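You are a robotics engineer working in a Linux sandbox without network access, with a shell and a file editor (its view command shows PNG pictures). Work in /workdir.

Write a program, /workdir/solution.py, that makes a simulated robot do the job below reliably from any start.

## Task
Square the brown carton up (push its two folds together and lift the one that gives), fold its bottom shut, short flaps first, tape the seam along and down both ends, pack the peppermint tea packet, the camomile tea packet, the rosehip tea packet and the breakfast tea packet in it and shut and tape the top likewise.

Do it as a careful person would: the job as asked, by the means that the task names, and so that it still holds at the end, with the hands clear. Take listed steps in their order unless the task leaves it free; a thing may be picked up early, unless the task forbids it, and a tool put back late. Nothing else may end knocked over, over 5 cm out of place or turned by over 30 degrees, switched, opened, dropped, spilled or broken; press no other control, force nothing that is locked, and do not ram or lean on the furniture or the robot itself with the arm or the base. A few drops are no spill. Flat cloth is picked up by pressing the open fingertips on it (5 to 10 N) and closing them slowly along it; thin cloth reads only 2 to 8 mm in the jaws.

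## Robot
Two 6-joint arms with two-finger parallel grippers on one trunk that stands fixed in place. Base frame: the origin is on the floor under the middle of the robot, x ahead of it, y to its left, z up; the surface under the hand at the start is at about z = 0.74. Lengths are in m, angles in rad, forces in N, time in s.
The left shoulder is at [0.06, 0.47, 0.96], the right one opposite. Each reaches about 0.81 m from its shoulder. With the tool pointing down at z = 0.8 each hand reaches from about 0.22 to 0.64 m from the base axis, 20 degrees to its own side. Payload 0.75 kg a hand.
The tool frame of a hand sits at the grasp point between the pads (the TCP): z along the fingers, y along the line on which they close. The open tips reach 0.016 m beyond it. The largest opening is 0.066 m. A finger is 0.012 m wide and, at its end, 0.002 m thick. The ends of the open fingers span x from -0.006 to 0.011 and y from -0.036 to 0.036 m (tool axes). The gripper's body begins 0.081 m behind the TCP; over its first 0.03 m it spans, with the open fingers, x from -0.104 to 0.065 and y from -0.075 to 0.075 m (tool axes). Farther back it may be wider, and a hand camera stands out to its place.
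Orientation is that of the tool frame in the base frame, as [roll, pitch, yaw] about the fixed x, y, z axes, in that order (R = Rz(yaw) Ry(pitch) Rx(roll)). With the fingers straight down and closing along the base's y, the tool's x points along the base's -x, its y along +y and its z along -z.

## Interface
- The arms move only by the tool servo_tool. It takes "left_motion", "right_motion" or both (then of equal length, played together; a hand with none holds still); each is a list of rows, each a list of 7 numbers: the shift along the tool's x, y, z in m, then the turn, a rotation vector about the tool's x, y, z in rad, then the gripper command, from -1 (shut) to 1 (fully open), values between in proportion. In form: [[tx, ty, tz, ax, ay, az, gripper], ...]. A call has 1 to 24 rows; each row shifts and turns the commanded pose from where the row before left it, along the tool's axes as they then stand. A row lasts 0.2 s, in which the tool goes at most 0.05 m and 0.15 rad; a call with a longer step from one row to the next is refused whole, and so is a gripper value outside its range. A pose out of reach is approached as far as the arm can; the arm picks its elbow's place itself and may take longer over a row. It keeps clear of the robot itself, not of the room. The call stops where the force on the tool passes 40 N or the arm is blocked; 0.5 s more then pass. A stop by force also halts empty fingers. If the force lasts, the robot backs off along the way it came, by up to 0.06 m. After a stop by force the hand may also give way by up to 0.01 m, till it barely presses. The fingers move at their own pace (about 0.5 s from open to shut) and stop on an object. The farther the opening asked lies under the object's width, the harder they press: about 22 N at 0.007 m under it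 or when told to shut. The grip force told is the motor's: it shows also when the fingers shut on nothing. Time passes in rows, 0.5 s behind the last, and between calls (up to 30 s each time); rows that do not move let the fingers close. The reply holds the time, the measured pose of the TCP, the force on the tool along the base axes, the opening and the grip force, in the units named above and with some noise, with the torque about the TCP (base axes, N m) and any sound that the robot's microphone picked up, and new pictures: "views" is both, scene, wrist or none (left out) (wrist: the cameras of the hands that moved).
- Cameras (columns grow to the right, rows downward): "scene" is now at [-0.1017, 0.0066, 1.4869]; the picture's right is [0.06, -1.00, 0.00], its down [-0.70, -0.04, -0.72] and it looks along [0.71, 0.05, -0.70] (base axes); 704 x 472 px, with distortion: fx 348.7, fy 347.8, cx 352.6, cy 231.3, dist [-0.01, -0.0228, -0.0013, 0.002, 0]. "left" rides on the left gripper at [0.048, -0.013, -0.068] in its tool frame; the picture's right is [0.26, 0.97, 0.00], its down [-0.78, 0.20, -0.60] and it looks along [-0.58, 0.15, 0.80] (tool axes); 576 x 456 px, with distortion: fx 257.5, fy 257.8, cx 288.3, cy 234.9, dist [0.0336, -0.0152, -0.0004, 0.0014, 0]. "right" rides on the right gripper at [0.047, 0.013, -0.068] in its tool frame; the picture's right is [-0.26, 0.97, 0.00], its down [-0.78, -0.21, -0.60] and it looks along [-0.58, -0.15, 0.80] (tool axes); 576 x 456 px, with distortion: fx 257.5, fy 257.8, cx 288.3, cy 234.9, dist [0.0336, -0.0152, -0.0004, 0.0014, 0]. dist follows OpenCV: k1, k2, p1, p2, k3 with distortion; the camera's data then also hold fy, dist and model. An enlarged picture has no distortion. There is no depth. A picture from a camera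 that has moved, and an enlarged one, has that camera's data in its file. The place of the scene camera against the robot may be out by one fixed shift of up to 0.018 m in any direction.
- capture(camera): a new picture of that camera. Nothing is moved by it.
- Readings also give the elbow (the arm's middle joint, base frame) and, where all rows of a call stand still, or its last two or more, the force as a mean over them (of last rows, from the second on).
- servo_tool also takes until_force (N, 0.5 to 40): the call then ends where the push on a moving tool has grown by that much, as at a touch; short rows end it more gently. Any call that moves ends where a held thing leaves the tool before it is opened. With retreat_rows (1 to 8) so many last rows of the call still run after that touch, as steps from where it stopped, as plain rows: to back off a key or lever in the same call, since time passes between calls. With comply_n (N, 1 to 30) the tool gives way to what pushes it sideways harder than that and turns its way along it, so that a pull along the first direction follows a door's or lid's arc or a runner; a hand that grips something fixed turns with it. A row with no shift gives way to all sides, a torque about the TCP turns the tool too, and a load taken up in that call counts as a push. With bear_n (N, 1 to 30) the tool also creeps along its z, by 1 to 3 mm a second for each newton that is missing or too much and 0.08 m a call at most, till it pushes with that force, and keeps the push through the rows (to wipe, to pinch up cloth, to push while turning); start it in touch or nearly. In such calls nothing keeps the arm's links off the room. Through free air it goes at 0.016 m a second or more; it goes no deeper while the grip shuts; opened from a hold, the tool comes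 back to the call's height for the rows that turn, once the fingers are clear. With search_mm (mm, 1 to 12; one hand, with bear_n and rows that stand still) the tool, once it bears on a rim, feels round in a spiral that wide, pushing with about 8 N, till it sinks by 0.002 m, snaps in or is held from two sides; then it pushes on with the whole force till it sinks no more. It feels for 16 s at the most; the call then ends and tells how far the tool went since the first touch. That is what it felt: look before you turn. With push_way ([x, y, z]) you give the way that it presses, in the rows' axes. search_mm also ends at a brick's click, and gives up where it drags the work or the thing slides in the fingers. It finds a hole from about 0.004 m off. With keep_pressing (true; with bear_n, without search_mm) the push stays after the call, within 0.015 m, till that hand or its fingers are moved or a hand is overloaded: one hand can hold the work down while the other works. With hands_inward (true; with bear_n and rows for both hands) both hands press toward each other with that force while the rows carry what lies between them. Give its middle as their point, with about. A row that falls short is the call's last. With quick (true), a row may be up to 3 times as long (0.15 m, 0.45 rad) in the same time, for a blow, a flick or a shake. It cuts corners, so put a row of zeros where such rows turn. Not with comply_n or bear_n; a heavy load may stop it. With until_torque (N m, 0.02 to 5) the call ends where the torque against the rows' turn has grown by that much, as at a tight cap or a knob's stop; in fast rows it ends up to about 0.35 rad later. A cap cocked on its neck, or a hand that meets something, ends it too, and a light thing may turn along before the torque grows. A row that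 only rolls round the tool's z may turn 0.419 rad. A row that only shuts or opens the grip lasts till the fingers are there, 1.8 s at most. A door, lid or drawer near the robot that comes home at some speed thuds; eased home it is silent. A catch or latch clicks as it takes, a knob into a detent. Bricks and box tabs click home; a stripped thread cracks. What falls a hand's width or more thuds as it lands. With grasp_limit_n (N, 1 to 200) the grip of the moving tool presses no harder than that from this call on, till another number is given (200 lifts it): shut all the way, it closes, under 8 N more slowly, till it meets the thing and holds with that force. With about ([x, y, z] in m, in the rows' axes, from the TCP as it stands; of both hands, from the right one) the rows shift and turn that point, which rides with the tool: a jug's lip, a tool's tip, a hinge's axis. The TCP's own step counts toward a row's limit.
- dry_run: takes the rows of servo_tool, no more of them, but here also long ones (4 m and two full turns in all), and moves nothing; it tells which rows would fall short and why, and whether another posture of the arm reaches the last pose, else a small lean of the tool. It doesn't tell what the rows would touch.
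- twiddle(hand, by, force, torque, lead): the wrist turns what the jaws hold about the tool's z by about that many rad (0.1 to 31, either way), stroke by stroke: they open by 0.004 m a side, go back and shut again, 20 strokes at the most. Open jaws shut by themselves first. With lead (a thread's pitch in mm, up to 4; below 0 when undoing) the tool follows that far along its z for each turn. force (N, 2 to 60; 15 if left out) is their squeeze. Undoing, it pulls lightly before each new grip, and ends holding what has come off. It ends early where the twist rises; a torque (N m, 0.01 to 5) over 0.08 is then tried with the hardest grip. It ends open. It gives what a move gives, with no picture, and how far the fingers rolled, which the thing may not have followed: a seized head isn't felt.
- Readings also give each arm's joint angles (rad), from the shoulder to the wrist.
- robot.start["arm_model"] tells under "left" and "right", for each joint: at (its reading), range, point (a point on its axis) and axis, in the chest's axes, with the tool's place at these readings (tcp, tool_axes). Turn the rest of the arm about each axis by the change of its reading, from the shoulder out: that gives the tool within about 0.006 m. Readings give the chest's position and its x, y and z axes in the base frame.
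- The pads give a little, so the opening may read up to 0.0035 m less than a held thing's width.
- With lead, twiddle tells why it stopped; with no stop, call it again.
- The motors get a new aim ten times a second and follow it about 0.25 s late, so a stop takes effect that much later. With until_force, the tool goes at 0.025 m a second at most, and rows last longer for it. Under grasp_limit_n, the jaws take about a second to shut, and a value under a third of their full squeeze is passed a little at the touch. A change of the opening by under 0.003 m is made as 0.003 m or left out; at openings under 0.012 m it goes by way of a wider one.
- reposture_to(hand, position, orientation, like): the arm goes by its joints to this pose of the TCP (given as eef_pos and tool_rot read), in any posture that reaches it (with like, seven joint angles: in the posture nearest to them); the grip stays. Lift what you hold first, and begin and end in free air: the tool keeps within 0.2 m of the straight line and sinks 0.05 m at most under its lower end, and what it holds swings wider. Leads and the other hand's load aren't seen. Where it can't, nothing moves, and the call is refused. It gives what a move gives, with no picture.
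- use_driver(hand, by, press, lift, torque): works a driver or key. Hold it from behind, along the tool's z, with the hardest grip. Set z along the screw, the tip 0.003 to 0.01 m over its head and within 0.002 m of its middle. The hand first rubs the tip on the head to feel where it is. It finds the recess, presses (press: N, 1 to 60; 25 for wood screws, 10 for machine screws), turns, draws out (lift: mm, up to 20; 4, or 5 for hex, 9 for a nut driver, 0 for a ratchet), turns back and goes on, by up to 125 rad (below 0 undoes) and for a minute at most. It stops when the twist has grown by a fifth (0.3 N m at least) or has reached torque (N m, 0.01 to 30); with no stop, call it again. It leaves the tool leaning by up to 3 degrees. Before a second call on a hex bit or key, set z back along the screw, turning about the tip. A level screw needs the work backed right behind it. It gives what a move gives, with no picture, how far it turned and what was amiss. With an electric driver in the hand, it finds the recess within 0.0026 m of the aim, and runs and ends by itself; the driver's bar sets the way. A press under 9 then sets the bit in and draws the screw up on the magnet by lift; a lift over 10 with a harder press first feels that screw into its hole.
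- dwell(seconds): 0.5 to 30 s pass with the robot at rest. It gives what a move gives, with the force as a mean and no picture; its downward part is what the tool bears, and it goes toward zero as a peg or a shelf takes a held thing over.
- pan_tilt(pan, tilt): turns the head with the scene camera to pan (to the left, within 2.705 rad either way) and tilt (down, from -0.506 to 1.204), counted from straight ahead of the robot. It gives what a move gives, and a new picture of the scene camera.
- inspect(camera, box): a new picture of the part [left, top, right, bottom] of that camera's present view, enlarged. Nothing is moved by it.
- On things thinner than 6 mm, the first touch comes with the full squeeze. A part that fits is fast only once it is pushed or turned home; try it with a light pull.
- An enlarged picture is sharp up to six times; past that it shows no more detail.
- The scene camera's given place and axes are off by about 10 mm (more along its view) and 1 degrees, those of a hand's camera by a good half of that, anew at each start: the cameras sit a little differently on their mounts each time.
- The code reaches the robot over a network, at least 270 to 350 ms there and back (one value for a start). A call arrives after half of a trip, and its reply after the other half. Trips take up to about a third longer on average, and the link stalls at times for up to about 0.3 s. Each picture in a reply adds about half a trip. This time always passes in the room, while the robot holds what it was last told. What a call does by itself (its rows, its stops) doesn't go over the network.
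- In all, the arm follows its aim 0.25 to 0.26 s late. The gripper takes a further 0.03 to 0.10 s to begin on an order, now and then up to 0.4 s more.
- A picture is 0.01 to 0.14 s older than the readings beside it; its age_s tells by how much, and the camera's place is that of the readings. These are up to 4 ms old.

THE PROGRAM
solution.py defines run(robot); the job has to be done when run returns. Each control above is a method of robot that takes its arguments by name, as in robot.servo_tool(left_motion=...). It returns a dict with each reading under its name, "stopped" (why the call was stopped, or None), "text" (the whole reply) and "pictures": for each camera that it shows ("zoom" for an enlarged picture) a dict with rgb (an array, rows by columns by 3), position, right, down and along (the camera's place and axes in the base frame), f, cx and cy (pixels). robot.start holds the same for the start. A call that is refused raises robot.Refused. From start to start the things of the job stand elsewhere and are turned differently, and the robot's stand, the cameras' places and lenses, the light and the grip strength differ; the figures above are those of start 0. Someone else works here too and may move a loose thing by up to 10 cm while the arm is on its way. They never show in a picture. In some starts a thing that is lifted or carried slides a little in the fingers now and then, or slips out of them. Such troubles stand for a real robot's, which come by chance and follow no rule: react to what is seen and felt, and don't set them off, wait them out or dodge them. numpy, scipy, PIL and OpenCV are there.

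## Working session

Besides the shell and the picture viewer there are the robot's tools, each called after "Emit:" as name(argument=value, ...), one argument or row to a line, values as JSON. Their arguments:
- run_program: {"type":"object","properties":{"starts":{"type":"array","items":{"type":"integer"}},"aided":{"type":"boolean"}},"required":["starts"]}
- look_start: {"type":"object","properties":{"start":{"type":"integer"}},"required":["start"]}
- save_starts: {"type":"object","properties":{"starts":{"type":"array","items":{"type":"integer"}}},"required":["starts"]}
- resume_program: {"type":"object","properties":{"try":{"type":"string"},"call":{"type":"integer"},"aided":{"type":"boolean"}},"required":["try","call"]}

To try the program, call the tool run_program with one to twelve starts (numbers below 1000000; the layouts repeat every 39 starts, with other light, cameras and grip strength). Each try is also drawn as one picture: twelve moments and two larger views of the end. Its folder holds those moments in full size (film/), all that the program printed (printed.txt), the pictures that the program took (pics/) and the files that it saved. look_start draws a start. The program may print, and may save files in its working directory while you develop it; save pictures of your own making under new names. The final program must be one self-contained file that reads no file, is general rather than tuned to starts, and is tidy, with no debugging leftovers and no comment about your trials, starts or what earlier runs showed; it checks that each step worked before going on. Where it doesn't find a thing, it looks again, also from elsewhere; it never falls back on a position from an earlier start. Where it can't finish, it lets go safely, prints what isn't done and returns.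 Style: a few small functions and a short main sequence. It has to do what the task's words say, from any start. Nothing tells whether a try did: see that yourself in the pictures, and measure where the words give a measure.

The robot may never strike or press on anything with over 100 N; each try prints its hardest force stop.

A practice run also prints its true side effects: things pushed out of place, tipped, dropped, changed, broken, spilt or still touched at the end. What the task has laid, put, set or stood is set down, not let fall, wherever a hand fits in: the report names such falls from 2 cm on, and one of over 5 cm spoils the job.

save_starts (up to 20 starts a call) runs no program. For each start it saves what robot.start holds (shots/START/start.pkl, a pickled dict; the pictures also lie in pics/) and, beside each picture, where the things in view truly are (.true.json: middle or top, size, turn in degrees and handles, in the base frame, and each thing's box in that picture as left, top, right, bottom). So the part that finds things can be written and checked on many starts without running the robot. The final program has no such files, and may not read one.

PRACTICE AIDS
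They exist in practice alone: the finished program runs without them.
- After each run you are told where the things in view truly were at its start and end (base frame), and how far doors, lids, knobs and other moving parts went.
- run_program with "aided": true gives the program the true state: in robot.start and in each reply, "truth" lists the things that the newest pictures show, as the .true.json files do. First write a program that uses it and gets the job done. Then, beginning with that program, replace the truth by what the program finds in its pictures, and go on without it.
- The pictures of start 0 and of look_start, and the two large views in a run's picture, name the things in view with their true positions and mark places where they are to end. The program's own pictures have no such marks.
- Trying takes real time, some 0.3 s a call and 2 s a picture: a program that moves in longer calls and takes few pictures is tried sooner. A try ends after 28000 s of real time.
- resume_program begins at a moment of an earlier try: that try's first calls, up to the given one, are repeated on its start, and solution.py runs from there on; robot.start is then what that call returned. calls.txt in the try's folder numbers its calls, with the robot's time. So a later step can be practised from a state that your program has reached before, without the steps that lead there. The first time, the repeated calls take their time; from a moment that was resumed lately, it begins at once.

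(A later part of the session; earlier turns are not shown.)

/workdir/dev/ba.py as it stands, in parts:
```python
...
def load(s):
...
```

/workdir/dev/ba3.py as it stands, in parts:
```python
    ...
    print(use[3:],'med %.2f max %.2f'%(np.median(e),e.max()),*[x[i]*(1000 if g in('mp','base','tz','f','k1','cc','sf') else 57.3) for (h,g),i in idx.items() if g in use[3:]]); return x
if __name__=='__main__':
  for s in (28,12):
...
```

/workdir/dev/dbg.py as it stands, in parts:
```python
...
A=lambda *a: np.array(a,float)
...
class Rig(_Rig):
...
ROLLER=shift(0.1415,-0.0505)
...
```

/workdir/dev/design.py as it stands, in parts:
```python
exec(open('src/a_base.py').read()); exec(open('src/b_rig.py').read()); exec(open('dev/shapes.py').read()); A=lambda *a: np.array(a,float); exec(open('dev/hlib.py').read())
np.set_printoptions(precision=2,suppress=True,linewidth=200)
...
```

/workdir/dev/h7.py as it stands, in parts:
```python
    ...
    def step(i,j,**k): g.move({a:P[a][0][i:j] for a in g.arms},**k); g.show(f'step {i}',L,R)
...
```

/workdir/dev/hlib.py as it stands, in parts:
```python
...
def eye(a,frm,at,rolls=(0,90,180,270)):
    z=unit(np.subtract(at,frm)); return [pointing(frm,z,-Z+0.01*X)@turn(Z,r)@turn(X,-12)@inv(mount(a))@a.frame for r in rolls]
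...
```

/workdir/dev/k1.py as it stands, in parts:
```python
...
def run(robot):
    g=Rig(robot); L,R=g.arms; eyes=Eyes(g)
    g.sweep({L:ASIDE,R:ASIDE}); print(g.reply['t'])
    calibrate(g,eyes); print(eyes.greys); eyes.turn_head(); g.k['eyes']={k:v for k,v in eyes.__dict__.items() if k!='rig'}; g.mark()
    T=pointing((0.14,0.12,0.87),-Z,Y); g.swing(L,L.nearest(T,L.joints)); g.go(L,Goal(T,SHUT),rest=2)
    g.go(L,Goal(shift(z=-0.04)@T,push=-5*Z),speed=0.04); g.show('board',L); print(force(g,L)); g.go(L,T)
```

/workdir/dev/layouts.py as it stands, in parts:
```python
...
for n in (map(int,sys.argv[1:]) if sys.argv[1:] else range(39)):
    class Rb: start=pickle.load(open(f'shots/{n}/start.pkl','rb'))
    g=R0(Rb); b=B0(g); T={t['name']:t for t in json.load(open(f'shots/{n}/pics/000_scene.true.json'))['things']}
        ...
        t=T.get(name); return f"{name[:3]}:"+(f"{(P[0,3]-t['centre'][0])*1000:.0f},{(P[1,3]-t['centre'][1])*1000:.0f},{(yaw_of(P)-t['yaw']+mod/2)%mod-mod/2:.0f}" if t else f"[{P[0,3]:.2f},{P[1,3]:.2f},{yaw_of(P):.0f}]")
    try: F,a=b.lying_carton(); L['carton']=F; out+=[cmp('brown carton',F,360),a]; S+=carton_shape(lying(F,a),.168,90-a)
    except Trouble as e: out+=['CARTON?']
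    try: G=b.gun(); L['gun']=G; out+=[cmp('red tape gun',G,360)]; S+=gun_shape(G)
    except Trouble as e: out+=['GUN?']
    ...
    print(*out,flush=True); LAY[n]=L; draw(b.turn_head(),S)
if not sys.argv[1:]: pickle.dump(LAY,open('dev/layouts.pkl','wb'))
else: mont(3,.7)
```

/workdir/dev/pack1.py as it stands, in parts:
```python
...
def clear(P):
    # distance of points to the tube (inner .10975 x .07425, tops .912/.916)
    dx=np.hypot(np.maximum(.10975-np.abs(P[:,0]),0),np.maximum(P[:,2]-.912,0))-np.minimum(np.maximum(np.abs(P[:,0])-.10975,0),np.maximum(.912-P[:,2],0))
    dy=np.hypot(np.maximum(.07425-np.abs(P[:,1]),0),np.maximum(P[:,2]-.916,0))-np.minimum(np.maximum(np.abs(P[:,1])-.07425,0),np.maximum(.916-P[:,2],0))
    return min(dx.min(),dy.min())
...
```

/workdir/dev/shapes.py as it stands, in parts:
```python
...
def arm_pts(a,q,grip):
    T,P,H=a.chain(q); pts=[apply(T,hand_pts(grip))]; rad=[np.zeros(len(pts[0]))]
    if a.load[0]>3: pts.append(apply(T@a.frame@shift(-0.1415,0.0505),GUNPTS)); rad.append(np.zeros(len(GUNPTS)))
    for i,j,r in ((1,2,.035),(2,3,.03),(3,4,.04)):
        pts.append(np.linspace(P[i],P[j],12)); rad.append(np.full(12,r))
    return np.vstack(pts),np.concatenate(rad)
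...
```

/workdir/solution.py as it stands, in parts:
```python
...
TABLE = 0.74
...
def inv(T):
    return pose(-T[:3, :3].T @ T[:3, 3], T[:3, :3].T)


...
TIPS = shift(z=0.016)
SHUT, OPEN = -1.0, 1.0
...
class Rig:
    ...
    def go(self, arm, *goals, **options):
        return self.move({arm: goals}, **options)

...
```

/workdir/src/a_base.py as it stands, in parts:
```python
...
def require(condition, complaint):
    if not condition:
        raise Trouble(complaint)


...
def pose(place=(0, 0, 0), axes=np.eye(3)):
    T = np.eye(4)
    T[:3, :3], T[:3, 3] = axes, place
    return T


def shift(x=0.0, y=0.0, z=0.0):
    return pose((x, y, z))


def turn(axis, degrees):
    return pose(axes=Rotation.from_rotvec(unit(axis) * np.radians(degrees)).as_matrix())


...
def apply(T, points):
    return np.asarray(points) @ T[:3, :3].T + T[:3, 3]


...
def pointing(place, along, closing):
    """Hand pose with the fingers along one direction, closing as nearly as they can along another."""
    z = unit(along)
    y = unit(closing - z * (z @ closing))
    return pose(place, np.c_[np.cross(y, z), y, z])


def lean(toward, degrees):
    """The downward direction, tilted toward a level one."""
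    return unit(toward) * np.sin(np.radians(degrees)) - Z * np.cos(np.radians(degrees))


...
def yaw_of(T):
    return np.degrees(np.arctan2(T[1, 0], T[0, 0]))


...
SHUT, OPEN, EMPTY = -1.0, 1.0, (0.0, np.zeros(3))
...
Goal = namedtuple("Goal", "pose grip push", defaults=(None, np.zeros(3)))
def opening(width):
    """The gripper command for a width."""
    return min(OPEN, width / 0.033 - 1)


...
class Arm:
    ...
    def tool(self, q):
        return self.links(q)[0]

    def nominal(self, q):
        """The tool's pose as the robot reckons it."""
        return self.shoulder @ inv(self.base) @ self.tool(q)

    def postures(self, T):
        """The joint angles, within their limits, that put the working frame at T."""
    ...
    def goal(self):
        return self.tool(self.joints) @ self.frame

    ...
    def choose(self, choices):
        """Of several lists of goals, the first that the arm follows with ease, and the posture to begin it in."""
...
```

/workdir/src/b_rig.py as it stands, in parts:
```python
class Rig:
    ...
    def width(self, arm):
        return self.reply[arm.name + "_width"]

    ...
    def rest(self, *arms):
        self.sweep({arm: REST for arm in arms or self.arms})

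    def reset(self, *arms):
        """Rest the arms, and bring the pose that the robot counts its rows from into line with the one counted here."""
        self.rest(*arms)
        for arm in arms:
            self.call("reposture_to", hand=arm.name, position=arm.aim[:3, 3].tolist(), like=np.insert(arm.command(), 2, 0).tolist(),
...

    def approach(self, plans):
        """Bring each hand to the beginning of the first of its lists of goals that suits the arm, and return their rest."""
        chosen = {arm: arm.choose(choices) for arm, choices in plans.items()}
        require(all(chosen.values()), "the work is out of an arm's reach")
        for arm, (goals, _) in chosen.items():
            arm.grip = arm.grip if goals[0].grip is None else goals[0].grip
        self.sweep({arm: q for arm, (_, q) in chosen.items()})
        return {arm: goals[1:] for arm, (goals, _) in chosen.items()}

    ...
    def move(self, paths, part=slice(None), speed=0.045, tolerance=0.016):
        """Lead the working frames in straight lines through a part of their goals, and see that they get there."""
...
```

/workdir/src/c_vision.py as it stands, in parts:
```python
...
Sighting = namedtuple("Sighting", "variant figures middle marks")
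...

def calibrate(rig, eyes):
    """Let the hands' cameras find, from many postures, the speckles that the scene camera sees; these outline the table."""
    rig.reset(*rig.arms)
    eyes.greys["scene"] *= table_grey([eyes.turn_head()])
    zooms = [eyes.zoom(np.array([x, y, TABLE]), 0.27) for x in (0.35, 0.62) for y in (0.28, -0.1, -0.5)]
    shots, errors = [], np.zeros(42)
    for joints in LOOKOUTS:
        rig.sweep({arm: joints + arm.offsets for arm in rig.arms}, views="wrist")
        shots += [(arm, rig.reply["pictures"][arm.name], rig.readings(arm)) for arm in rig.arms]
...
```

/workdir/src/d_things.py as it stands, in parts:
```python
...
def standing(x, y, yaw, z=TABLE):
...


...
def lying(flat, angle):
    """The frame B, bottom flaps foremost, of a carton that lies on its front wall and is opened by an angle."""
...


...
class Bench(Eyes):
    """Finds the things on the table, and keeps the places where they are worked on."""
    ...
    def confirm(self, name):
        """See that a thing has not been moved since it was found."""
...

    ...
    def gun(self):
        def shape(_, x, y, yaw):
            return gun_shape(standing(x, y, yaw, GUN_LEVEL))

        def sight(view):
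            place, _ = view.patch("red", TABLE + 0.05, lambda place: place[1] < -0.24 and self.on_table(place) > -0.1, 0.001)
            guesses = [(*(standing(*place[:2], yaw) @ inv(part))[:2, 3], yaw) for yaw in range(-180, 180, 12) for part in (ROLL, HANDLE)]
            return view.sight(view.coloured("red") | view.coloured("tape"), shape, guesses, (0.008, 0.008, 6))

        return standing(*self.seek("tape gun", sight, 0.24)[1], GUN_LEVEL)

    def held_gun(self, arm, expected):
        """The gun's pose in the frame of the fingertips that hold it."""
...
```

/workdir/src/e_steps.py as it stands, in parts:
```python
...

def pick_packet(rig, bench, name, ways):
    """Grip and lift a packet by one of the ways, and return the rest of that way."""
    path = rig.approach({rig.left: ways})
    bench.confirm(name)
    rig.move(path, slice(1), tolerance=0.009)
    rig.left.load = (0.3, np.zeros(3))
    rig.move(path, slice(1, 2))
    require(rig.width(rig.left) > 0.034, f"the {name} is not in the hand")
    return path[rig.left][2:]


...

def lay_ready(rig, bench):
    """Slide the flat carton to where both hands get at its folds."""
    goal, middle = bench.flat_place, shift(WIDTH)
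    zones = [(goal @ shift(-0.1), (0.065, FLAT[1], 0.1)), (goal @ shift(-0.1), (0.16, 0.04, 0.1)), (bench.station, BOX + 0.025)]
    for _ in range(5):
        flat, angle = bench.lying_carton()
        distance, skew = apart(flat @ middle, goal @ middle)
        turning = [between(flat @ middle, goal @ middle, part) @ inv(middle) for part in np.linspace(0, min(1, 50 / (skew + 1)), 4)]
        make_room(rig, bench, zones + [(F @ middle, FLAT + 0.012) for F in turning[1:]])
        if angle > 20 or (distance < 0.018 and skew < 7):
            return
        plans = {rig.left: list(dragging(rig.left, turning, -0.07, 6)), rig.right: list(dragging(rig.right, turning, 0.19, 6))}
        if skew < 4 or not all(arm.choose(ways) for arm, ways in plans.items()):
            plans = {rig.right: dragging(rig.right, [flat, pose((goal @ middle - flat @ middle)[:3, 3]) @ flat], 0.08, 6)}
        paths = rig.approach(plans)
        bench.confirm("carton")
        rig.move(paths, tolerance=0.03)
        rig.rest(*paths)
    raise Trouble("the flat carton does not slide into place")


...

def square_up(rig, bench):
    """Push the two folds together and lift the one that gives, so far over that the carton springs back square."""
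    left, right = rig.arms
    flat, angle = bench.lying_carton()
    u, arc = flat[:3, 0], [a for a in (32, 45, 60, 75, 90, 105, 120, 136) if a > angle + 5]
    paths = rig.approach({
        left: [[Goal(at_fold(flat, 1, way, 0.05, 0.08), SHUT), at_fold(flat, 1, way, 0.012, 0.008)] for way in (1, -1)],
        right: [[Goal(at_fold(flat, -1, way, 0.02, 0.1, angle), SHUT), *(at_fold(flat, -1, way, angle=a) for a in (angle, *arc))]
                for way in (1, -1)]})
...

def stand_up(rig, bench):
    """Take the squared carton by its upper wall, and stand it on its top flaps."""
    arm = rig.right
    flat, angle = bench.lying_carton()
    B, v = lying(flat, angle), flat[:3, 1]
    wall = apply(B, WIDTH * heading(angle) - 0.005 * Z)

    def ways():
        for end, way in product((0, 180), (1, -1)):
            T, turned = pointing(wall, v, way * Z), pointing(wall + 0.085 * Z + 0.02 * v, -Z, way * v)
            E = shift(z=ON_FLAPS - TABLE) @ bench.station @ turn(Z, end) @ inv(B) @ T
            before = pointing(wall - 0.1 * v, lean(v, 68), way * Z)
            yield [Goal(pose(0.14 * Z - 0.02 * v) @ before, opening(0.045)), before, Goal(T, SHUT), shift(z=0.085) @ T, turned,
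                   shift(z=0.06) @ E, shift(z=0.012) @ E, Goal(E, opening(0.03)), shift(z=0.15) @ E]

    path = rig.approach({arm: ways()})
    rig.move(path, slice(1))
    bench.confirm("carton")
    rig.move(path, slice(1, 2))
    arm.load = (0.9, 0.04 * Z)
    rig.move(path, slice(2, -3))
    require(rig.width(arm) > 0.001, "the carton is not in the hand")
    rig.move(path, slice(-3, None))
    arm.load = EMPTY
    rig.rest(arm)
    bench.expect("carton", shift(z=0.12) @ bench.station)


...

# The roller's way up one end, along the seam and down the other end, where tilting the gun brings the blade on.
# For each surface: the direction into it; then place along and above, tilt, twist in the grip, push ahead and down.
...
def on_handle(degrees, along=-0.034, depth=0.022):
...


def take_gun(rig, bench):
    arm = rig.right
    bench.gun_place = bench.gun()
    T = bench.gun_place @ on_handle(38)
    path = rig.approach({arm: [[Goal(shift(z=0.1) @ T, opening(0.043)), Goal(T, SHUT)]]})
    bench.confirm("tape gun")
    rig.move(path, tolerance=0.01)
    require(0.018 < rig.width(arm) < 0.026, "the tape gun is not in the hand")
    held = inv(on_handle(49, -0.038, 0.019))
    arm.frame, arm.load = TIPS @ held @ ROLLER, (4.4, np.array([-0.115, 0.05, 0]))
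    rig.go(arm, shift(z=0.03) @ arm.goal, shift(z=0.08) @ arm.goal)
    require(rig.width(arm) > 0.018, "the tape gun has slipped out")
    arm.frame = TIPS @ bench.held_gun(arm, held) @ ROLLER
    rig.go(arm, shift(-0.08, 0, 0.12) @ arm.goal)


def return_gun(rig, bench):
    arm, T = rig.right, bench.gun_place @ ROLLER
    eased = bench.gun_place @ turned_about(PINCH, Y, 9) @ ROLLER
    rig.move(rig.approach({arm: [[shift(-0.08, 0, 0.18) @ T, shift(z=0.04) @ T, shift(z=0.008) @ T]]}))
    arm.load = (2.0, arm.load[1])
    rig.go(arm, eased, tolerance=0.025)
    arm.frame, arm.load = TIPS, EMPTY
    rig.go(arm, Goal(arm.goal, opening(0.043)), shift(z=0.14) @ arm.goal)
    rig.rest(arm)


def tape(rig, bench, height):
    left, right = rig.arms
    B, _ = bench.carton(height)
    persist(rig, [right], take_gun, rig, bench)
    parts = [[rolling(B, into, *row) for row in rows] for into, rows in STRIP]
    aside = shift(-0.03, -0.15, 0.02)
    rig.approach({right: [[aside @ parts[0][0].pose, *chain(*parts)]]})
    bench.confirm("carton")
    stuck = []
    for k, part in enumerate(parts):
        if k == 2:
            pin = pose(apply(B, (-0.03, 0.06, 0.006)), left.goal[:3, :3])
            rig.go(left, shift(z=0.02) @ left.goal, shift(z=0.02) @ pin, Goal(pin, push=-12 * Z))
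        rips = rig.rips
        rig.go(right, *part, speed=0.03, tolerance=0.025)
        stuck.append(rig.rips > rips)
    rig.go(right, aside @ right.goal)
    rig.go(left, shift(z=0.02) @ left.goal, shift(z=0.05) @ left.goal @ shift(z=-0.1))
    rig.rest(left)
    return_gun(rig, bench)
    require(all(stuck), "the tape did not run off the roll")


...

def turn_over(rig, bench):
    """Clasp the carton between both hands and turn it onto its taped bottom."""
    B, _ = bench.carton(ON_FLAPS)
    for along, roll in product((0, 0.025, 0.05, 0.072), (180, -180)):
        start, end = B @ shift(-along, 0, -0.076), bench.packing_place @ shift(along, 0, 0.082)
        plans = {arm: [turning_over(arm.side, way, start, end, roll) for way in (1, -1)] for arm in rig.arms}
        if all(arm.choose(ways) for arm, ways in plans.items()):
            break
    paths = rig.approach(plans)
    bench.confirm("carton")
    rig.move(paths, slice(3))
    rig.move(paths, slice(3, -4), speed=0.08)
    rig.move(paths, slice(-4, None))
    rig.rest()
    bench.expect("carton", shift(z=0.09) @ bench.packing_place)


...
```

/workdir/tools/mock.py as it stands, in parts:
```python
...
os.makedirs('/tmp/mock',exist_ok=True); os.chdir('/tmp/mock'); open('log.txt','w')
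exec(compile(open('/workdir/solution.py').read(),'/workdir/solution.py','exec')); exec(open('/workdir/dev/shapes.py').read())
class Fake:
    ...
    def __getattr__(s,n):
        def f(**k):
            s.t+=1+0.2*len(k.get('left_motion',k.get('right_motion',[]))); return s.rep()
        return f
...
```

```bash
cd /workdir && sed -i 's/a.chain(q)/a.links(q)/' dev/shapes.py && cat > tools/mock2.py <<'E'
import os,sys,builtins,traceback,pickle,time,glob
os.environ['OMP_NUM_THREADS']=os.environ['OPENBLAS_NUM_THREADS']='1'
os.chdir('/workdir'); SRC=''.join(open(f).read() for f in sorted(glob.glob('src/*.py'))); open('/tmp/sol.py','w').write(SRC)
exec(compile(SRC,'/tmp/sol.py','exec')); SH=dict(globals()); exec(open('dev/shapes.py').read().replace('d=0.008','d=0.014'),SH)
LAY=pickle.load(open('dev/layouts.pkl','rb')); GUNS={11:(.43,-.42,0),24:(.47,-.55,5),31:(.5,-.45,0)}
CHECK=os.environ.get('CHECK','1')=='1'; UPTO=os.environ.get('UPTO'); W={}
class Fake:
    class Refused(Exception): pass
    def __init__(s,n): s.t=0; s.start=pickle.load(open(f'shots/{n}/start.pkl','rb'))
    def __getattr__(s,n):
        def f(**k): s.t+=0.9+0.2*len(k.get('left_motion',k.get('right_motion',[]))); return dict(s.start,text='',stopped=None)
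        return f
_rd=Rig.readings; Rig.readings=lambda s,a:(_rd(s,a) if a.joints is None else a.joints-a.offsets)
Rig.width=lambda s,a: 0.046 if a.grip==JAWS_HOLD else (0.022 if W['step'] in('seal','take_gun') else 0.002) if a.grip==SHUT else (a.grip+1)*.033
def note(k,v,lim):
    if v<lim: ln=[f.lineno for f in traceback.extract_stack() if f.filename=='/tmp/sol.py' and f.name not in('go','move','settle','drive','sweep','approach','rest','reset','pick_packet')][-1]; key=(W['step'],k); W['bad'][key]=min(W['bad'].get(key,(9e9,0)),(round(v*1000),ln))
_dr=Rig.drive
def drive(s,states,views='none'):
    sweep=sys._getframe(1).f_code.co_name=='sweep'; n=len(next(iter(states.values()))); ap,bg=SH['arm_pts'],SH['boxgap']
    L=s.left
    if L.grip==JAWS_HOLD and not W['held']:
        k=min(W['P'],key=lambda k:np.linalg.norm((W['P'][k]-L.goal)[:3,3])); W['held']=(k,inv(L.goal)@W['P'].pop(k))
    elif L.grip!=JAWS_HOLD and W['held']:
        k,T=W['held']; W['held']=None
        if W['step']!='pack': W['P'][k]=L.goal@T; W['log'].append(f"{k[:3]}>({W['P'][k][0,3]:.2f},{W['P'][k][1,3]:.2f})t{np.degrees(np.arccos(min(1,-L.goal[2,2]))):.0f}")
    if W['step']=='lay_ready' and s.right in states:
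        on=[s.right.tool(q) for q,p in states[s.right] if p[2]<-5.9]
        if on: W['flat']=on[-1]@inv(on[0])@W['flat']; W['log'].append('drag%d'%len(states))
    for k in range(0,n,2) if CHECK else ():
        P={a:ap(a,states[a][k][0] if a in states else a.joints,a.grip) for a in s.arms}
        if not any(np.allclose(a.joints,REST) and a not in states for a in s.arms): note('arms',SH['gap'](*P.values()),.025)
        for a in states:
            h=a.name[0]+'_'; A=P[a]; note(h+'table',(A[0][:,2]-A[1])[16:].min()-TABLE,.001); note(h+'board',bg(A,np.eye(4),(-1,-1,0),(.19,1,.833)),.01)
            if W['leaf'] is not None: note(h+'leaf',bg(A,W['leaf'],(0,-.21,0),(.01,.21,.303)),.015)
            if a.load[0]<1.5 and (sweep or W['step'] not in('seal','take_gun')): note(h+'gun',min(bg(A,W['G'],(-.015,-.045,-.03),(.09,.06,.03)),bg(A,W['G'],(-.155,-.03,-.03),(0,0,.02)),bg(A,W['G'],(0,-.063,-.03),(.154,0,.03))),.01)
            if W['P']: note(h+'packet',min(bg((A[0][80*(not sweep):],A[1][80*(not sweep):]),p,-PACKET,PACKET) for p in W['P'].values()),.003)
            if sweep and W['box'] is not None and W['step']!='stand_up': note(h+'box',bg(A,W['box'],(-.113,-.078,-.1),(.113,.078,.006 if W['shut'] else .08)),.01)
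            if W['step']=='pack': note('tube',min(bg(A,*b) for b in SH['panels'](W['box'],(0,)*4).values()),.003)
    for a in states:
        Q=np.array([a.joints]+[q for q,_ in states[a]])
        if not sweep: note(a.name[0]+'_j5',np.abs(Q[:,4]).min(),.15)
        elif Q[0,4]*Q[-1,4]<0: W['cross']+=1
    return _dr(s,states,views)
Rig.drive=drive
def calibrate(rig,b): rig.reset(*rig.arms); b.table=W['table']
def seen(b,n,T): W['pics']+=1; b.seen[n]=Sighting(None,(T[0,3],T[1,3],yaw_of(T)),T[:3,3],None); return T
Bench.gun=lambda b:seen(b,'tape gun',W['G']); Bench.packet=lambda b,n:seen(b,n,W['P'][n]); Bench.held_gun=lambda b,a,e:e
def pic(*a,**k): W['pics']+=1; return True
Bench.confirm=Bench.hand=Bench.taped=Bench.in_carton=pic
def lc(b):
    seen(b,'carton',W['flat']); W['nl']=W.get('nl',0)+(W['step']=='square_up'); return W['flat'],83 if W['nl']>1 else 2
Bench.lying_carton=lc
_ex=Bench.expect
def ex(b,n,T):
    if n=='carton': W['at']=T; W['shut']=False
Bench.expect=ex
def ca(b,h):
    W['box']=seen(b,'carton',pose((*W['at'][:2,3],h),W['at'][:3,:3])); W['shut']=sys._getframe(1).f_code.co_name in('tape','turn_over'); return W['box'],(90,)*4 if W['shut'] else (0,)*4
Bench.carton=ca
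class Done(Exception): pass
def persist(rig,arms,step,*a):
    if step.__name__==UPTO: raise Done
    old=W['step']; W['step']=step.__name__
    try: return (calibrate if step.__name__=='calibrate' else step)(*a)
    except Trouble as e:
        W['log'].append(f"\n   FAIL {step.__name__} {a[2:]} {e} {[f.lineno for f in traceback.extract_tb(e.__traceback__)][1:]}")
        for x in rig.arms: x.joints=REST.copy(); x.aim=x.nominal(REST); x.frame=TIPS; x.load=EMPTY; x.push=np.zeros(3); x.grip=OPEN
        if step.__name__ in('stand_up','turn_over'): W['at']=a[1].station if step.__name__=='stand_up' else a[1].packing_place
        W['nl']=2*(step.__name__!='lay_ready')
    finally: W['step']=old
print=lambda *a:None
def one(n):
    L=LAY[n]; T=L['T']; tp=lambda k,z:standing(*T[k]['centre'][:2],T[k]['yaw'],z); t0=time.time()
    W.clear(); W.update(bad={},log=[],held=None,box=None,shut=False,pics=0,cross=0,step='',table=L['table'],P={k:tp(k+' packet',.759) for k in PACKETS},
      flat=tp('brown carton',TABLE) if 'brown carton' in T else L['carton'],G=tp('red tape gun',GUN_LEVEL) if 'red tape gun' in T else L.get('gun',standing(*GUNS.get(n,(0,0,0)),GUN_LEVEL)),
      leaf=tp('leaflet',TABLE)@turn(Z,90)@shift(-.0965)@turn(Y,29) if 'leaflet' in T else None)
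    f=Fake(n)
    try: run(f)
    except Done: pass
    except Exception: W['log'].append(''.join(l for l in traceback.format_exc().splitlines(True) if '^^' not in l)[-700:])
    return f"{n} t={f.t:.0f} pics={W['pics']} x={W['cross']} cpu={time.time()-t0:.0f} "+' '.join(W['log'])+'\n   '*bool(W['bad'])+' '.join(f'{s[:7]}:{k}={v}@{l}' for (s,k),(v,l) in W['bad'].items())
if __name__=='__main__':
    from multiprocessing import Pool
    with Pool(2) as p:
        for r in p.imap(one,list(map(int,sys.argv[1:])) or range(39)): builtins.print(r,flush=True)
E
python3 tools/mock2.py 28 16; wc -l /tmp/sol.py
```

```text
28 t=727 pics=70 x=6 cpu=5 bre>(0.49,0.41)t25 pep>(0.35,0.32)t0 ros>(0.40,0.42)t0 drag1 
   FAIL stand_up () the work is out of an arm's reach [945, 290, 21] 
   FAIL seal (0.908,) the tape did not run off the roll [1230, 1140, 21] 
   FAIL seal (0.836,) the tape did not run off the roll [1230, 1140, 21]
   seal:arms=16@1039 seal:l_box=1@1050 take_gu:r_table=-30@1103 turn_ov:r_board=-2@1169
16 t=551 pics=65 x=6 cpu=4 pep>(0.30,0.22)t0 ros>(0.49,0.19)t25 drag2 
   FAIL take_gun () the work is out of an arm's reach [1097, 290, 21] 
   FAIL seal (0.908,) the work is out of an arm's reach [1230, 1126, 290, 21] 
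   FAIL take_gun () the work is out of an arm's reach [1097, 290, 21] 
   FAIL seal (0.836,) the work is out of an arm's reach [1230, 1126, 290, 21]
   seal:arms=16@1039 seal:l_box=1@1050 turn_ov:r_board=-2@1169
1249 /tmp/sol.py
```

```bash
cd /workdir && python3 - <<'E'
s=open('tools/mock2.py').read()
s=s.replace("return dict(s.start,text='',stopped=None)","return dict(s.start,text='rip',stopped=None)")
s=s.replace("class Done(","""_ap=Rig.approach
def approach(s,plans):
    plans={a:list(c) for a,c in plans.items()}
    for a,cs in plans.items():
        if os.environ.get('WHY') and (not a.choose(cs) or os.environ['WHY']==W['step']):
            for c in cs[:4]: builtins.print(W['step'],a.name,' | '.join(','.join(f'{v:.1f}' for v in q[0][[0,3,4,5]]) if (q:=a.postures(getattr(g,'pose',g))) else 'X' for g in c))
    return _ap(s,plans)
Rig.approach=approach
class Done(""")
open('tools/mock2.py','w').write(s)
E
WHY=1 CHECK=0 python3 tools/mock2.py 28 16 | cut -c1-250
```

```text
28 t=727 pics=70 x=6 cpu=3 bre>(0.49,0.41)t25 pep>(0.35,0.32)t0 ros>(0.40,0.42)t0 drag1 
   FAIL stand_up () the work is out of an arm's reach [945, 66, 290, 21]
16 t=551 pics=65 x=6 cpu=3 pep>(0.30,0.22)t0 ros>(0.49,0.19)t25 drag2 
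   FAIL take_gun () the work is out of an arm's reach [1097, 66, 290, 21] 
   FAIL seal (0.908,) the work is out of an arm's reach [1230, 1126, 66, 290, 21] 
   FAIL take_gun () the work is out of an arm's reach [1097, 66, 290, 21] 
   FAIL seal (0.836,) the work is out of an arm's reach [1230, 1126, 66, 290, 21]
stand_up right 1.6,-1.2,1.5,-2.8 | 1.6,-1.3,1.3,-2.5 | 1.4,-1.7,1.5,-2.3 | 1.4,-1.7,1.4,-2.5 | X | 0.8,-0.0,1.8,1.4 | 0.8,-0.0,1.6,1.4 | 0.8,-0.0,1.5,1.4 | X
stand_up right 1.6,-1.2,1.5,0.3 | 1.6,-1.3,1.3,0.6 | 1.4,-1.7,1.5,0.8 | 1.4,-1.7,1.4,0.7 | X | 0.8,-0.0,1.8,-1.7 | 0.8,-0.0,1.6,-1.7 | 0.8,-0.0,1.5,-1.7 | X
stand_up right 1.6,-1.2,1.5,-2.8 | 1.6,-1.3,1.3,-2.5 | 1.4,-1.7,1.5,-2.3 | 1.4,-1.7,1.4,-2.5 | X | 0.8,0.0,1.3,-1.7 | 0.8,0.0,1.2,-1.7 | 0.8,0.0,1.2,-1.7 | 0.8,0.0,1.6,-1.7
stand_up right 1.6,-1.2,1.5,0.3 | 1.6,-1.3,1.3,0.6 | 1.4,-1.7,1.5,0.8 | 1.4,-1.7,1.4,0.7 | X | 0.8,0.0,1.3,1.4 | 0.8,0.0,1.2,1.4 | 0.8,0.0,1.2,1.4 | 0.8,0.0,1.6,1.4
```

```bash
cd /workdir && python3 - <<'E'
s=open('src/e_steps.py').read()
a=s.index("    def ways():\n        for end, way"); b=s.index("    path = rig.approach({arm: ways()})")
s=s[:a]+'''    def ways():
        for way in (-1, 1):
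            T, before = pointing(wall, v, way * Z), pointing(wall - 0.1 * v, lean(v, 68), way * Z)
            E = shift(z=ON_FLAPS - TABLE) @ bench.station @ turn(Z, 180) @ inv(B) @ T
            yield [Goal(shift(z=0.1) @ before, opening(0.045)), before, Goal(T, SHUT), shift(z=0.088) @ T,
                   pointing(E[:3, 3] + (0.09, 0, 0.08), -Z, way * v), shift(z=0.06) @ E, shift(z=0.012) @ E,
                   Goal(E, opening(0.026)), shift(z=0.15) @ E]

'''+s[b:]
a=s.index("def take_gun"); b=s.index("def tape(")
s=s[:a]+'''def take_gun(rig, bench):
    arm = rig.right
    bench.gun_place = bench.gun()
    T = bench.gun_place @ on_handle(38)
    path = rig.approach({arm: [[Goal(above, opening(0.043)), Goal(T, SHUT), above] for above in hovers(T)]})
    bench.confirm("tape gun")
    rig.move(path, slice(1), tolerance=0.01)
    held = inv(on_handle(49, -0.038, 0.019))
    arm.load = (GUN_WEIGHT, apply(held, GUN_MIDDLE))
    rig.move(path, slice(1, 2))
    require(0.018 < rig.width(arm) < 0.026, "the tape gun is not in the hand")
    arm.frame, arm.load = TIPS @ bench.held_gun(arm, held) @ ROLLER, (GUN_WEIGHT, apply(inv(ROLLER), GUN_MIDDLE))


def return_gun(rig, bench):
    arm, level = rig.right, bench.gun_place @ ROLLER @ inv(rig.right.frame) @ TIPS
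    arm.frame, arm.load = TIPS, (GUN_WEIGHT, apply(inv(level) @ bench.gun_place, GUN_MIDDLE))
    T = shift(z=-0.002) @ level @ turn(Y, -9)
    rig.move(rig.approach({arm: [[above, shift(z=0.006) @ T] for above in hovers(T)]}), tolerance=0.025)
    arm.load = EMPTY
    rig.go(arm, Goal(T, opening(0.043)), tolerance=0.025)
    rig.go(arm, arm.choose([T, above] for above in hovers(T))[0][-1])
    rig.rest(arm)


'''+s[b:]
s=s.replace('''def take_gun''','''def hovers(T):
    """Poses above a grip on the gun, the later ones with the nose higher."""
    return [shift(z=0.09) @ T @ turn(Y, degrees) for degrees in (10, 20, 30, 0)]


def take_gun''')
s=s.replace("# The roller's way","GUN_WEIGHT, GUN_MIDDLE = 4.4, np.array([0.0265, 0, 0])\n\n# The roller's way")
open('src/e_steps.py','w').write(s)
s=open('tools/mock2.py').read()
s=s.replace("        for a in states:\n            h=","""        if W['step']=='stand_up' and s.right.load[0] and s.right.grip==SHUT:
            W.setdefault('inh',inv(s.right.tool(s.right.joints))@lying(W['flat'],83)); Q=apply(s.right.tool(states[s.right][k][0])@W['inh'],SH['boxpts']((-.113,-.078,-.16),(.113,.078,.08))); P[s.right]=np.vstack([P[s.right][0],Q]),np.r_[P[s.right][1],np.zeros(len(Q))]
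        for a in states:
            h=""")
open('tools/mock2.py','w').write(s)
E
python3 -c "
exec(open('/workdir/src/a_base.py').read()); T=pointing((0,0,0),lean(X,38),-Y); print((T@turn(Y,10))[:3,2],lean(X,48))"
time python3 tools/mock2.py | sed 's/seal:arms=1[0-9]@[0-9]*//; s/seal:l_box=[0-9]@[0-9]*//; s/ pics=.*cpu=/ /' | cut -c1-250
```

```text
[ 0.74314483  0.         -0.66913061] [ 0.74314483  0.         -0.66913061]
0 t=736 6 ros>(0.46,0.33)t0 pep>(0.29,0.17)t0 drag2
     take_gu:r_table=-175@1109 seal:r_table=-189@1118 turn_ov:r_board=-2@1174
1 t=738 6 pep>(0.35,0.21)t0 ros>(0.47,0.23)t25 drag2
   lay_rea:l_j5=71@878 square_:r_gun=10@909   take_gu:r_board=-53@1109 take_gu:r_table=-175@1109 seal:r_table=-189@1118 seal:r_board=-59@1118 turn_ov:r_board=-2@1174
2 t=786 6 cam>(0.29,0.15)t0 ros>(0.49,0.17)t25 bre>(0.38,0.23)t0 pep>(0.28,0.27)t0 drag1 drag2
   lay_rea:l_board=8@839   take_gu:r_table=-175@1109 seal:r_leaf=1@1131 seal:r_table=-189@1118 turn_ov:r_board=-2@1174
3 t=724 6 cam>(0.34,0.42)t0 pep>(0.47,0.34)t0 drag1
     take_gu:r_table=-175@1109 seal:r_box=-8@1118 seal:r_table=-189@1118 turn_ov:r_board=-2@1174
4 t=796 8 bre>(0.50,0.19)t12 cam>(0.41,0.19)t0 pep>(0.29,0.15)t0 ros>(0.41,0.27)t25 drag2
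   square_:r_gun=-2@909   take_gu:r_board=-78@1109 take_gu:r_table=-175@1109 seal:r_table=-189@1118 seal:r_board=-84@1118 turn_ov:r_board=-2@1174
5 t=576 6 pep>(0.29,0.31)t0 ros>(0.49,0.30)t0 drag2 drag2 
   FAIL take_gun () the work is out of an arm's reach [1104, 68, 290, 21] 
   FAIL seal (0.908,) the work is out of an arm's reach [1235, 1131, 68, 290, 21] 
   FAIL take_gun () the work is out of an arm's reach [1104, 68, 290, 21] 
   FAIL seal (0.836,) the work is out of an arm's reach [1235, 1131, 68, 290, 21]
     turn_ov:r_board=-2@1174
6 t=749 6 pep>(0.40,0.35)t0 ros>(0.49,0.27)t0 drag2
     take_gu:r_table=-175@1109 seal:r_table=-189@1118 turn_ov:r_board=-2@1174
7 t=748 7 cam>(0.38,0.28)t0 pep>(0.28,0.17)t0 ros>(0.49,0.34)t25 drag1
     take_gu:r_table=-175@1109 take_gu:r_board=-1@1109 seal:r_table=-189@1118 seal:r_board=-7@1118 turn_ov:r_board=-2@1174
8 t=797 7 cam>(0.44,0.16)t0 bre>(0.34,0.15)t0 ros>(0.50,0.27)t28 pep>(0.29,0.24)t0 drag2
     take_gu:r_table=-175@1109 seal:r_table=-189@1118 turn_ov:r_board=-2@1174
9 t=776 6 bre>(0.49,0.14)t25 pep>(0.41,0.23)t0 ros>(0.50,0.27)t34 drag2
   square_:r_gun=2@909   take_gu:r_board=-61@1109 take_gu:r_table=-175@1109 seal:r_table=-189@1118 seal:r_board=-66@1118 turn_ov:r_board=-2@1174
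10 t=742 6 bre>(0.49,0.21)t0 pep>(0.33,0.34)t0 drag2
     take_gu:r_table=-175@1109 seal:r_table=-189@1118 turn_ov:r_board=-2@1174
11 t=760 6 pep>(0.38,0.35)t0 ros>(0.27,0.31)t12 cam>(0.49,0.30)t0 bre>(0.49,0.42)t0 drag2
   square_:r_gun=10@909   take_gu:r_table=-175@1109 take_gu:r_board=-29@1109 seal:r_table=-189@1118 seal:r_board=-35@1118 turn_ov:r_board=-2@1174
12 t=715 7 cam>(0.38,0.34)t0 pep>(0.49,0.37)t0 bre>(0.52,0.44)t12 drag2 
   FAIL seal (0.908,) the work is out of the left arm's reach [1235, 1142, 297, 304, 337, 169, 21]
    seal:l_box=-2@1050 take_gu:r_table=-175@1109 seal:r_box=-6@1118 seal:r_table=-189@1118
13 t=795 6 cam>(0.31,0.15)t0 bre>(0.49,0.14)t25 ros>(0.38,0.21)t0 pep>(0.27,0.27)t24 drag2
     take_gu:r_table=-175@1109 seal:r_table=-189@1118 turn_ov:r_board=-2@1174
14 t=707 6 pep>(0.29,0.19)t0 drag2
     take_gu:r_table=-175@1109 seal:r_table=-189@1118 turn_ov:r_board=-2@1174
15 t=763 7 bre>(0.40,0.25)t0 cam>(0.44,0.31)t0 ros>(0.47,0.16)t0 drag1
   lay_rea:l_board=10@839 square_:r_gun=9@909   take_gu:r_board=-66@1109 take_gu:r_table=-175@1109 seal:r_table=-189@1118 seal:r_board=-71@1118 turn_ov:r_board=-2@1174 bend_sh:r_leaf=14@1016 seal:r_leaf=2@1139
16 t=736 7 pep>(0.30,0.22)t0 ros>(0.49,0.19)t25 drag2
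     take_gu:r_table=-175@1109 take_gu:r_board=-21@1109 seal:r_table=-189@1118 seal:r_board=-26@1118 turn_ov:r_board=-2@1174
17 t=779 7 ros>(0.36,0.27)t0 cam>(0.29,0.17)t0 bre>(0.47,0.18)t0 pep>(0.46,0.31)t0 drag1 drag2
   lay_rea:l_board=10@839   take_gu:r_table=-175@1109 seal:r_table=-189@1118 turn_ov:r_board=-2@1174
18 t=701 6 bre>(0.44,0.18)t0 pep>(0.41,0.28)t0 drag1 
   FAIL pack ('rosehip tea',) the work is out of an arm's reach [1193, 823, 68, 290, 21]
   stand_u:r_packet=0@950   take_gu:r_table=-175@1109 seal:r_table=-189@1118 turn_ov:r_board=-2@1174
19 t=740 6 cam>(0.29,0.34)t0 bre>(0.49,0.34)t0 pep>(0.29,0.41)t0 ros>(0.46,0.44)t0 drag2 
   FAIL stand_up () the work is out of an arm's reach [945, 68, 290, 21]
     take_gu:r_table=-175@1109 seal:r_table=-189@1118 turn_ov:r_board=-2@1174
20 t=741 9 cam>(0.30,0.28)t0 pep>(0.29,0.41)t0 ros>(0.49,0.25)t0 drag2
   square_:r_gun=-2@909   take_gu:r_board=-59@1109 take_gu:r_table=-175@1109 seal:r_box=-50@1118 seal:r_table=-189@1118 seal:r_board=-64@1118 turn_ov:r_board=-2@1174 seal:r_leaf=12@1139
21 t=739 7 cam>(0.40,0.32)t0 pep>(0.50,0.37)t0 ros>(0.43,0.43)t25 drag1
     take_gu:r_table=-175@1109 seal:r_table=-189@1118 turn_ov:r_board=-2@1174
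22 t=732 6 ros>(0.47,0.16)t0 pep>(0.29,0.15)t0 drag1
   lay_rea:r_board=6@878 square_:r_gun=-1@909   take_gu:r_board=-113@1109 take_gu:r_table=-175@1109 seal:r_board=-119@1118 seal:r_table=-189@1118 turn_ov:r_board=-2@1174 seal:r_leaf=4@1139
23 t=716 6 cam>(0.31,0.21)t0 bre>(0.49,0.18)t25 ros>(0.47,0.26)t0 drag1 
   FAIL pack ('peppermint tea',) the work is out of an arm's reach [1193, 823, 68, 290, 21]
     take_gu:r_table=-175@1109 seal:r_table=-189@1118 turn_ov:r_board=-2@1174
24 t=759 6 cam>(0.26,0.17)t12 bre>(0.49,0.17)t0 pep>(0.37,0.32)t0 drag2
     take_gu:r_table=-175@1109 seal:r_table=-189@1118 seal:r_board=10@1118 turn_ov:r_board=-2@1174
25 t=772 6 pep>(0.38,0.26)t0 cam>(0.29,0.18)t0 ros>(0.49,0.27)t24 drag1 drag2
     take_gu:r_table=-175@1109 seal:r_table=-189@1118 turn_ov:r_board=-2@1174 seal:r_box=8@1118
26 t=702 8 ros>(0.52,0.34)t25 cam>(0.41,0.34)t0 drag2 
   FAIL seal (0.908,) the work is out of the left arm's reach [1235, 1137, 297, 304, 337, 169, 21] pep>(0.49,0.19)t0
   lay_rea:l_packet=1@878 stand_u:r_packet=-17@950  seal:l_box=-3@1050 take_gu:r_table=-175@1109 seal:r_box=-4@1118 seal:r_table=-189@1118
27 t=747 8 cam>(0.31,0.17)t0 ros>(0.49,0.26)t12 pep>(0.36,0.28)t0 drag1
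     take_gu:r_table=-175@1109 take_gu:r_board=-1@1109 seal:r_table=-189@1118 seal:r_board=-7@1118 turn_ov:r_board=-2@1174
28 t=746 7 bre>(0.49,0.41)t25 pep>(0.35,0.32)t0 ros>(0.40,0.42)t0 drag1
     take_gu:r_table=-175@1109 seal:r_box=-12@1118 seal:r_table=-189@1118 turn_ov:r_board=-2@1174
29 t=752 6 bre>(0.46,0.29)t0 ros>(0.29,0.21)t0 pep>(0.49,0.20)t0 drag1
     take_gu:r_table=-175@1109 seal:r_table=-189@1118 turn_ov:r_board=-2@1174
30 t=743 6 cam>(0.33,0.31)t0 ros>(0.44,0.37)t0 drag2
     take_gu:r_table=-175@1109 take_gu:r_board=-40@1109 seal:r_table=-189@1118 seal:r_board=-45@1118 turn_ov:r_board=-2@1174
31 t=545 4 ros>(0.46,0.34)t0 pep>(0.29,0.24)t0 drag1 
   FAIL take_gun () the work is out of an arm's reach [1104, 68, 290, 21] 
   FAIL seal (0.908,) the work is out of an arm's reach [1235, 1131, 68, 290, 21] 
   FAIL take_gun () the work is out of an arm's reach [1104, 68, 290, 21] 
   FAIL seal (0.836,) the work is out of an arm's reach [1235, 1131, 68, 290, 21]
     turn_ov:r_board=-2@1174
32 t=723 6 cam>(0.49,0.18)t0 ros>(0.33,0.31)t34 drag1 drag2 
   FAIL pack ('breakfast tea',) the work is out of an arm's reach [1193, 823, 68, 290, 21]
     take_gu:r_table=-175@1109 seal:r_table=-189@1118 turn_ov:r_board=-2@1174
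33 t=745 9 pep>(0.47,0.20)t0 cam>(0.29,0.16)t0 ros>(0.32,0.23)t0 drag1 drag2 
   FAIL pack ('breakfast tea',) the work is out of an arm's reach [1193, 823, 68, 290, 21]
   stand_u:r_packet=-17@950   take_gu:r_table=-175@1109 take_gu:r_board=-36@1109 seal:r_table=-189@1118 seal:r_board=-41@1118 turn_ov:r_board=-2@1174
34 t=708 6 cam>(0.43,0.34)t0 ros>(0.30,0.29)t0 pep>(0.26,0.41)t0 drag2 
   FAIL seal (0.908,) the work is out of an arm's reach [1235, 1144, 1118, 68, 290, 21] 
   FAIL seal (0.836,) the work is out of an arm's reach [1235, 1144, 1118, 68, 290, 21]
   lay_rea:l_board=9@839   take_gu:r_table=-175@1109 turn_ov:r_board=-2@1174
35 t=781 7 cam>(0.28,0.15)t0 bre>(0.40,0.22)t0 pep>(0.28,0.25)t0 ros>(0.49,0.17)t25 drag1 drag2
     take_gu:r_table=-175@1109 seal:r_table=-189@1118 turn_ov:r_board=-2@1174 pack:l_board=8@1193
36 t=679 10 bre>(0.33,0.17)t0 pep>(0.43,0.17)t0 drag1 
   FAIL pack ('camomile tea',) the work is out of an arm's reach [1193, 823, 68, 290, 21] 
   FAIL pack ('rosehip tea',) the work is out of an arm's reach [1193, 823, 68, 290, 21]
   stand_u:r_packet=-18@952   take_gu:r_board=-80@1109 take_gu:r_table=-175@1109 seal:r_table=-189@1118 seal:r_board=-85@1118 turn_ov:r_board=-2@1174 seal:r_packet=-2@1139
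37 t=788 9 bre>(0.48,0.16)t12 pep>(0.29,0.16)t0 ros>(0.49,0.28)t42 drag1 drag2
     take_gu:r_table=-175@1109 seal:r_table=-189@1118 turn_ov:r_board=-2@1174
38 t=747 7 pep>(0.49,0.17)t0 bre>(0.37,0.22)t25 ros>(0.29,0.14)t12 drag2
   lay_rea:l_j5=89@839   take_gu:r_table=-175@1109 take_gu:r_board=-15@1109 seal:r_table=-189@1118 seal:r_board=-20@1118 turn_ov:r_board=-2@1174
real	2m13.202s
user	4m20.034s
sys	0m0.183s
```

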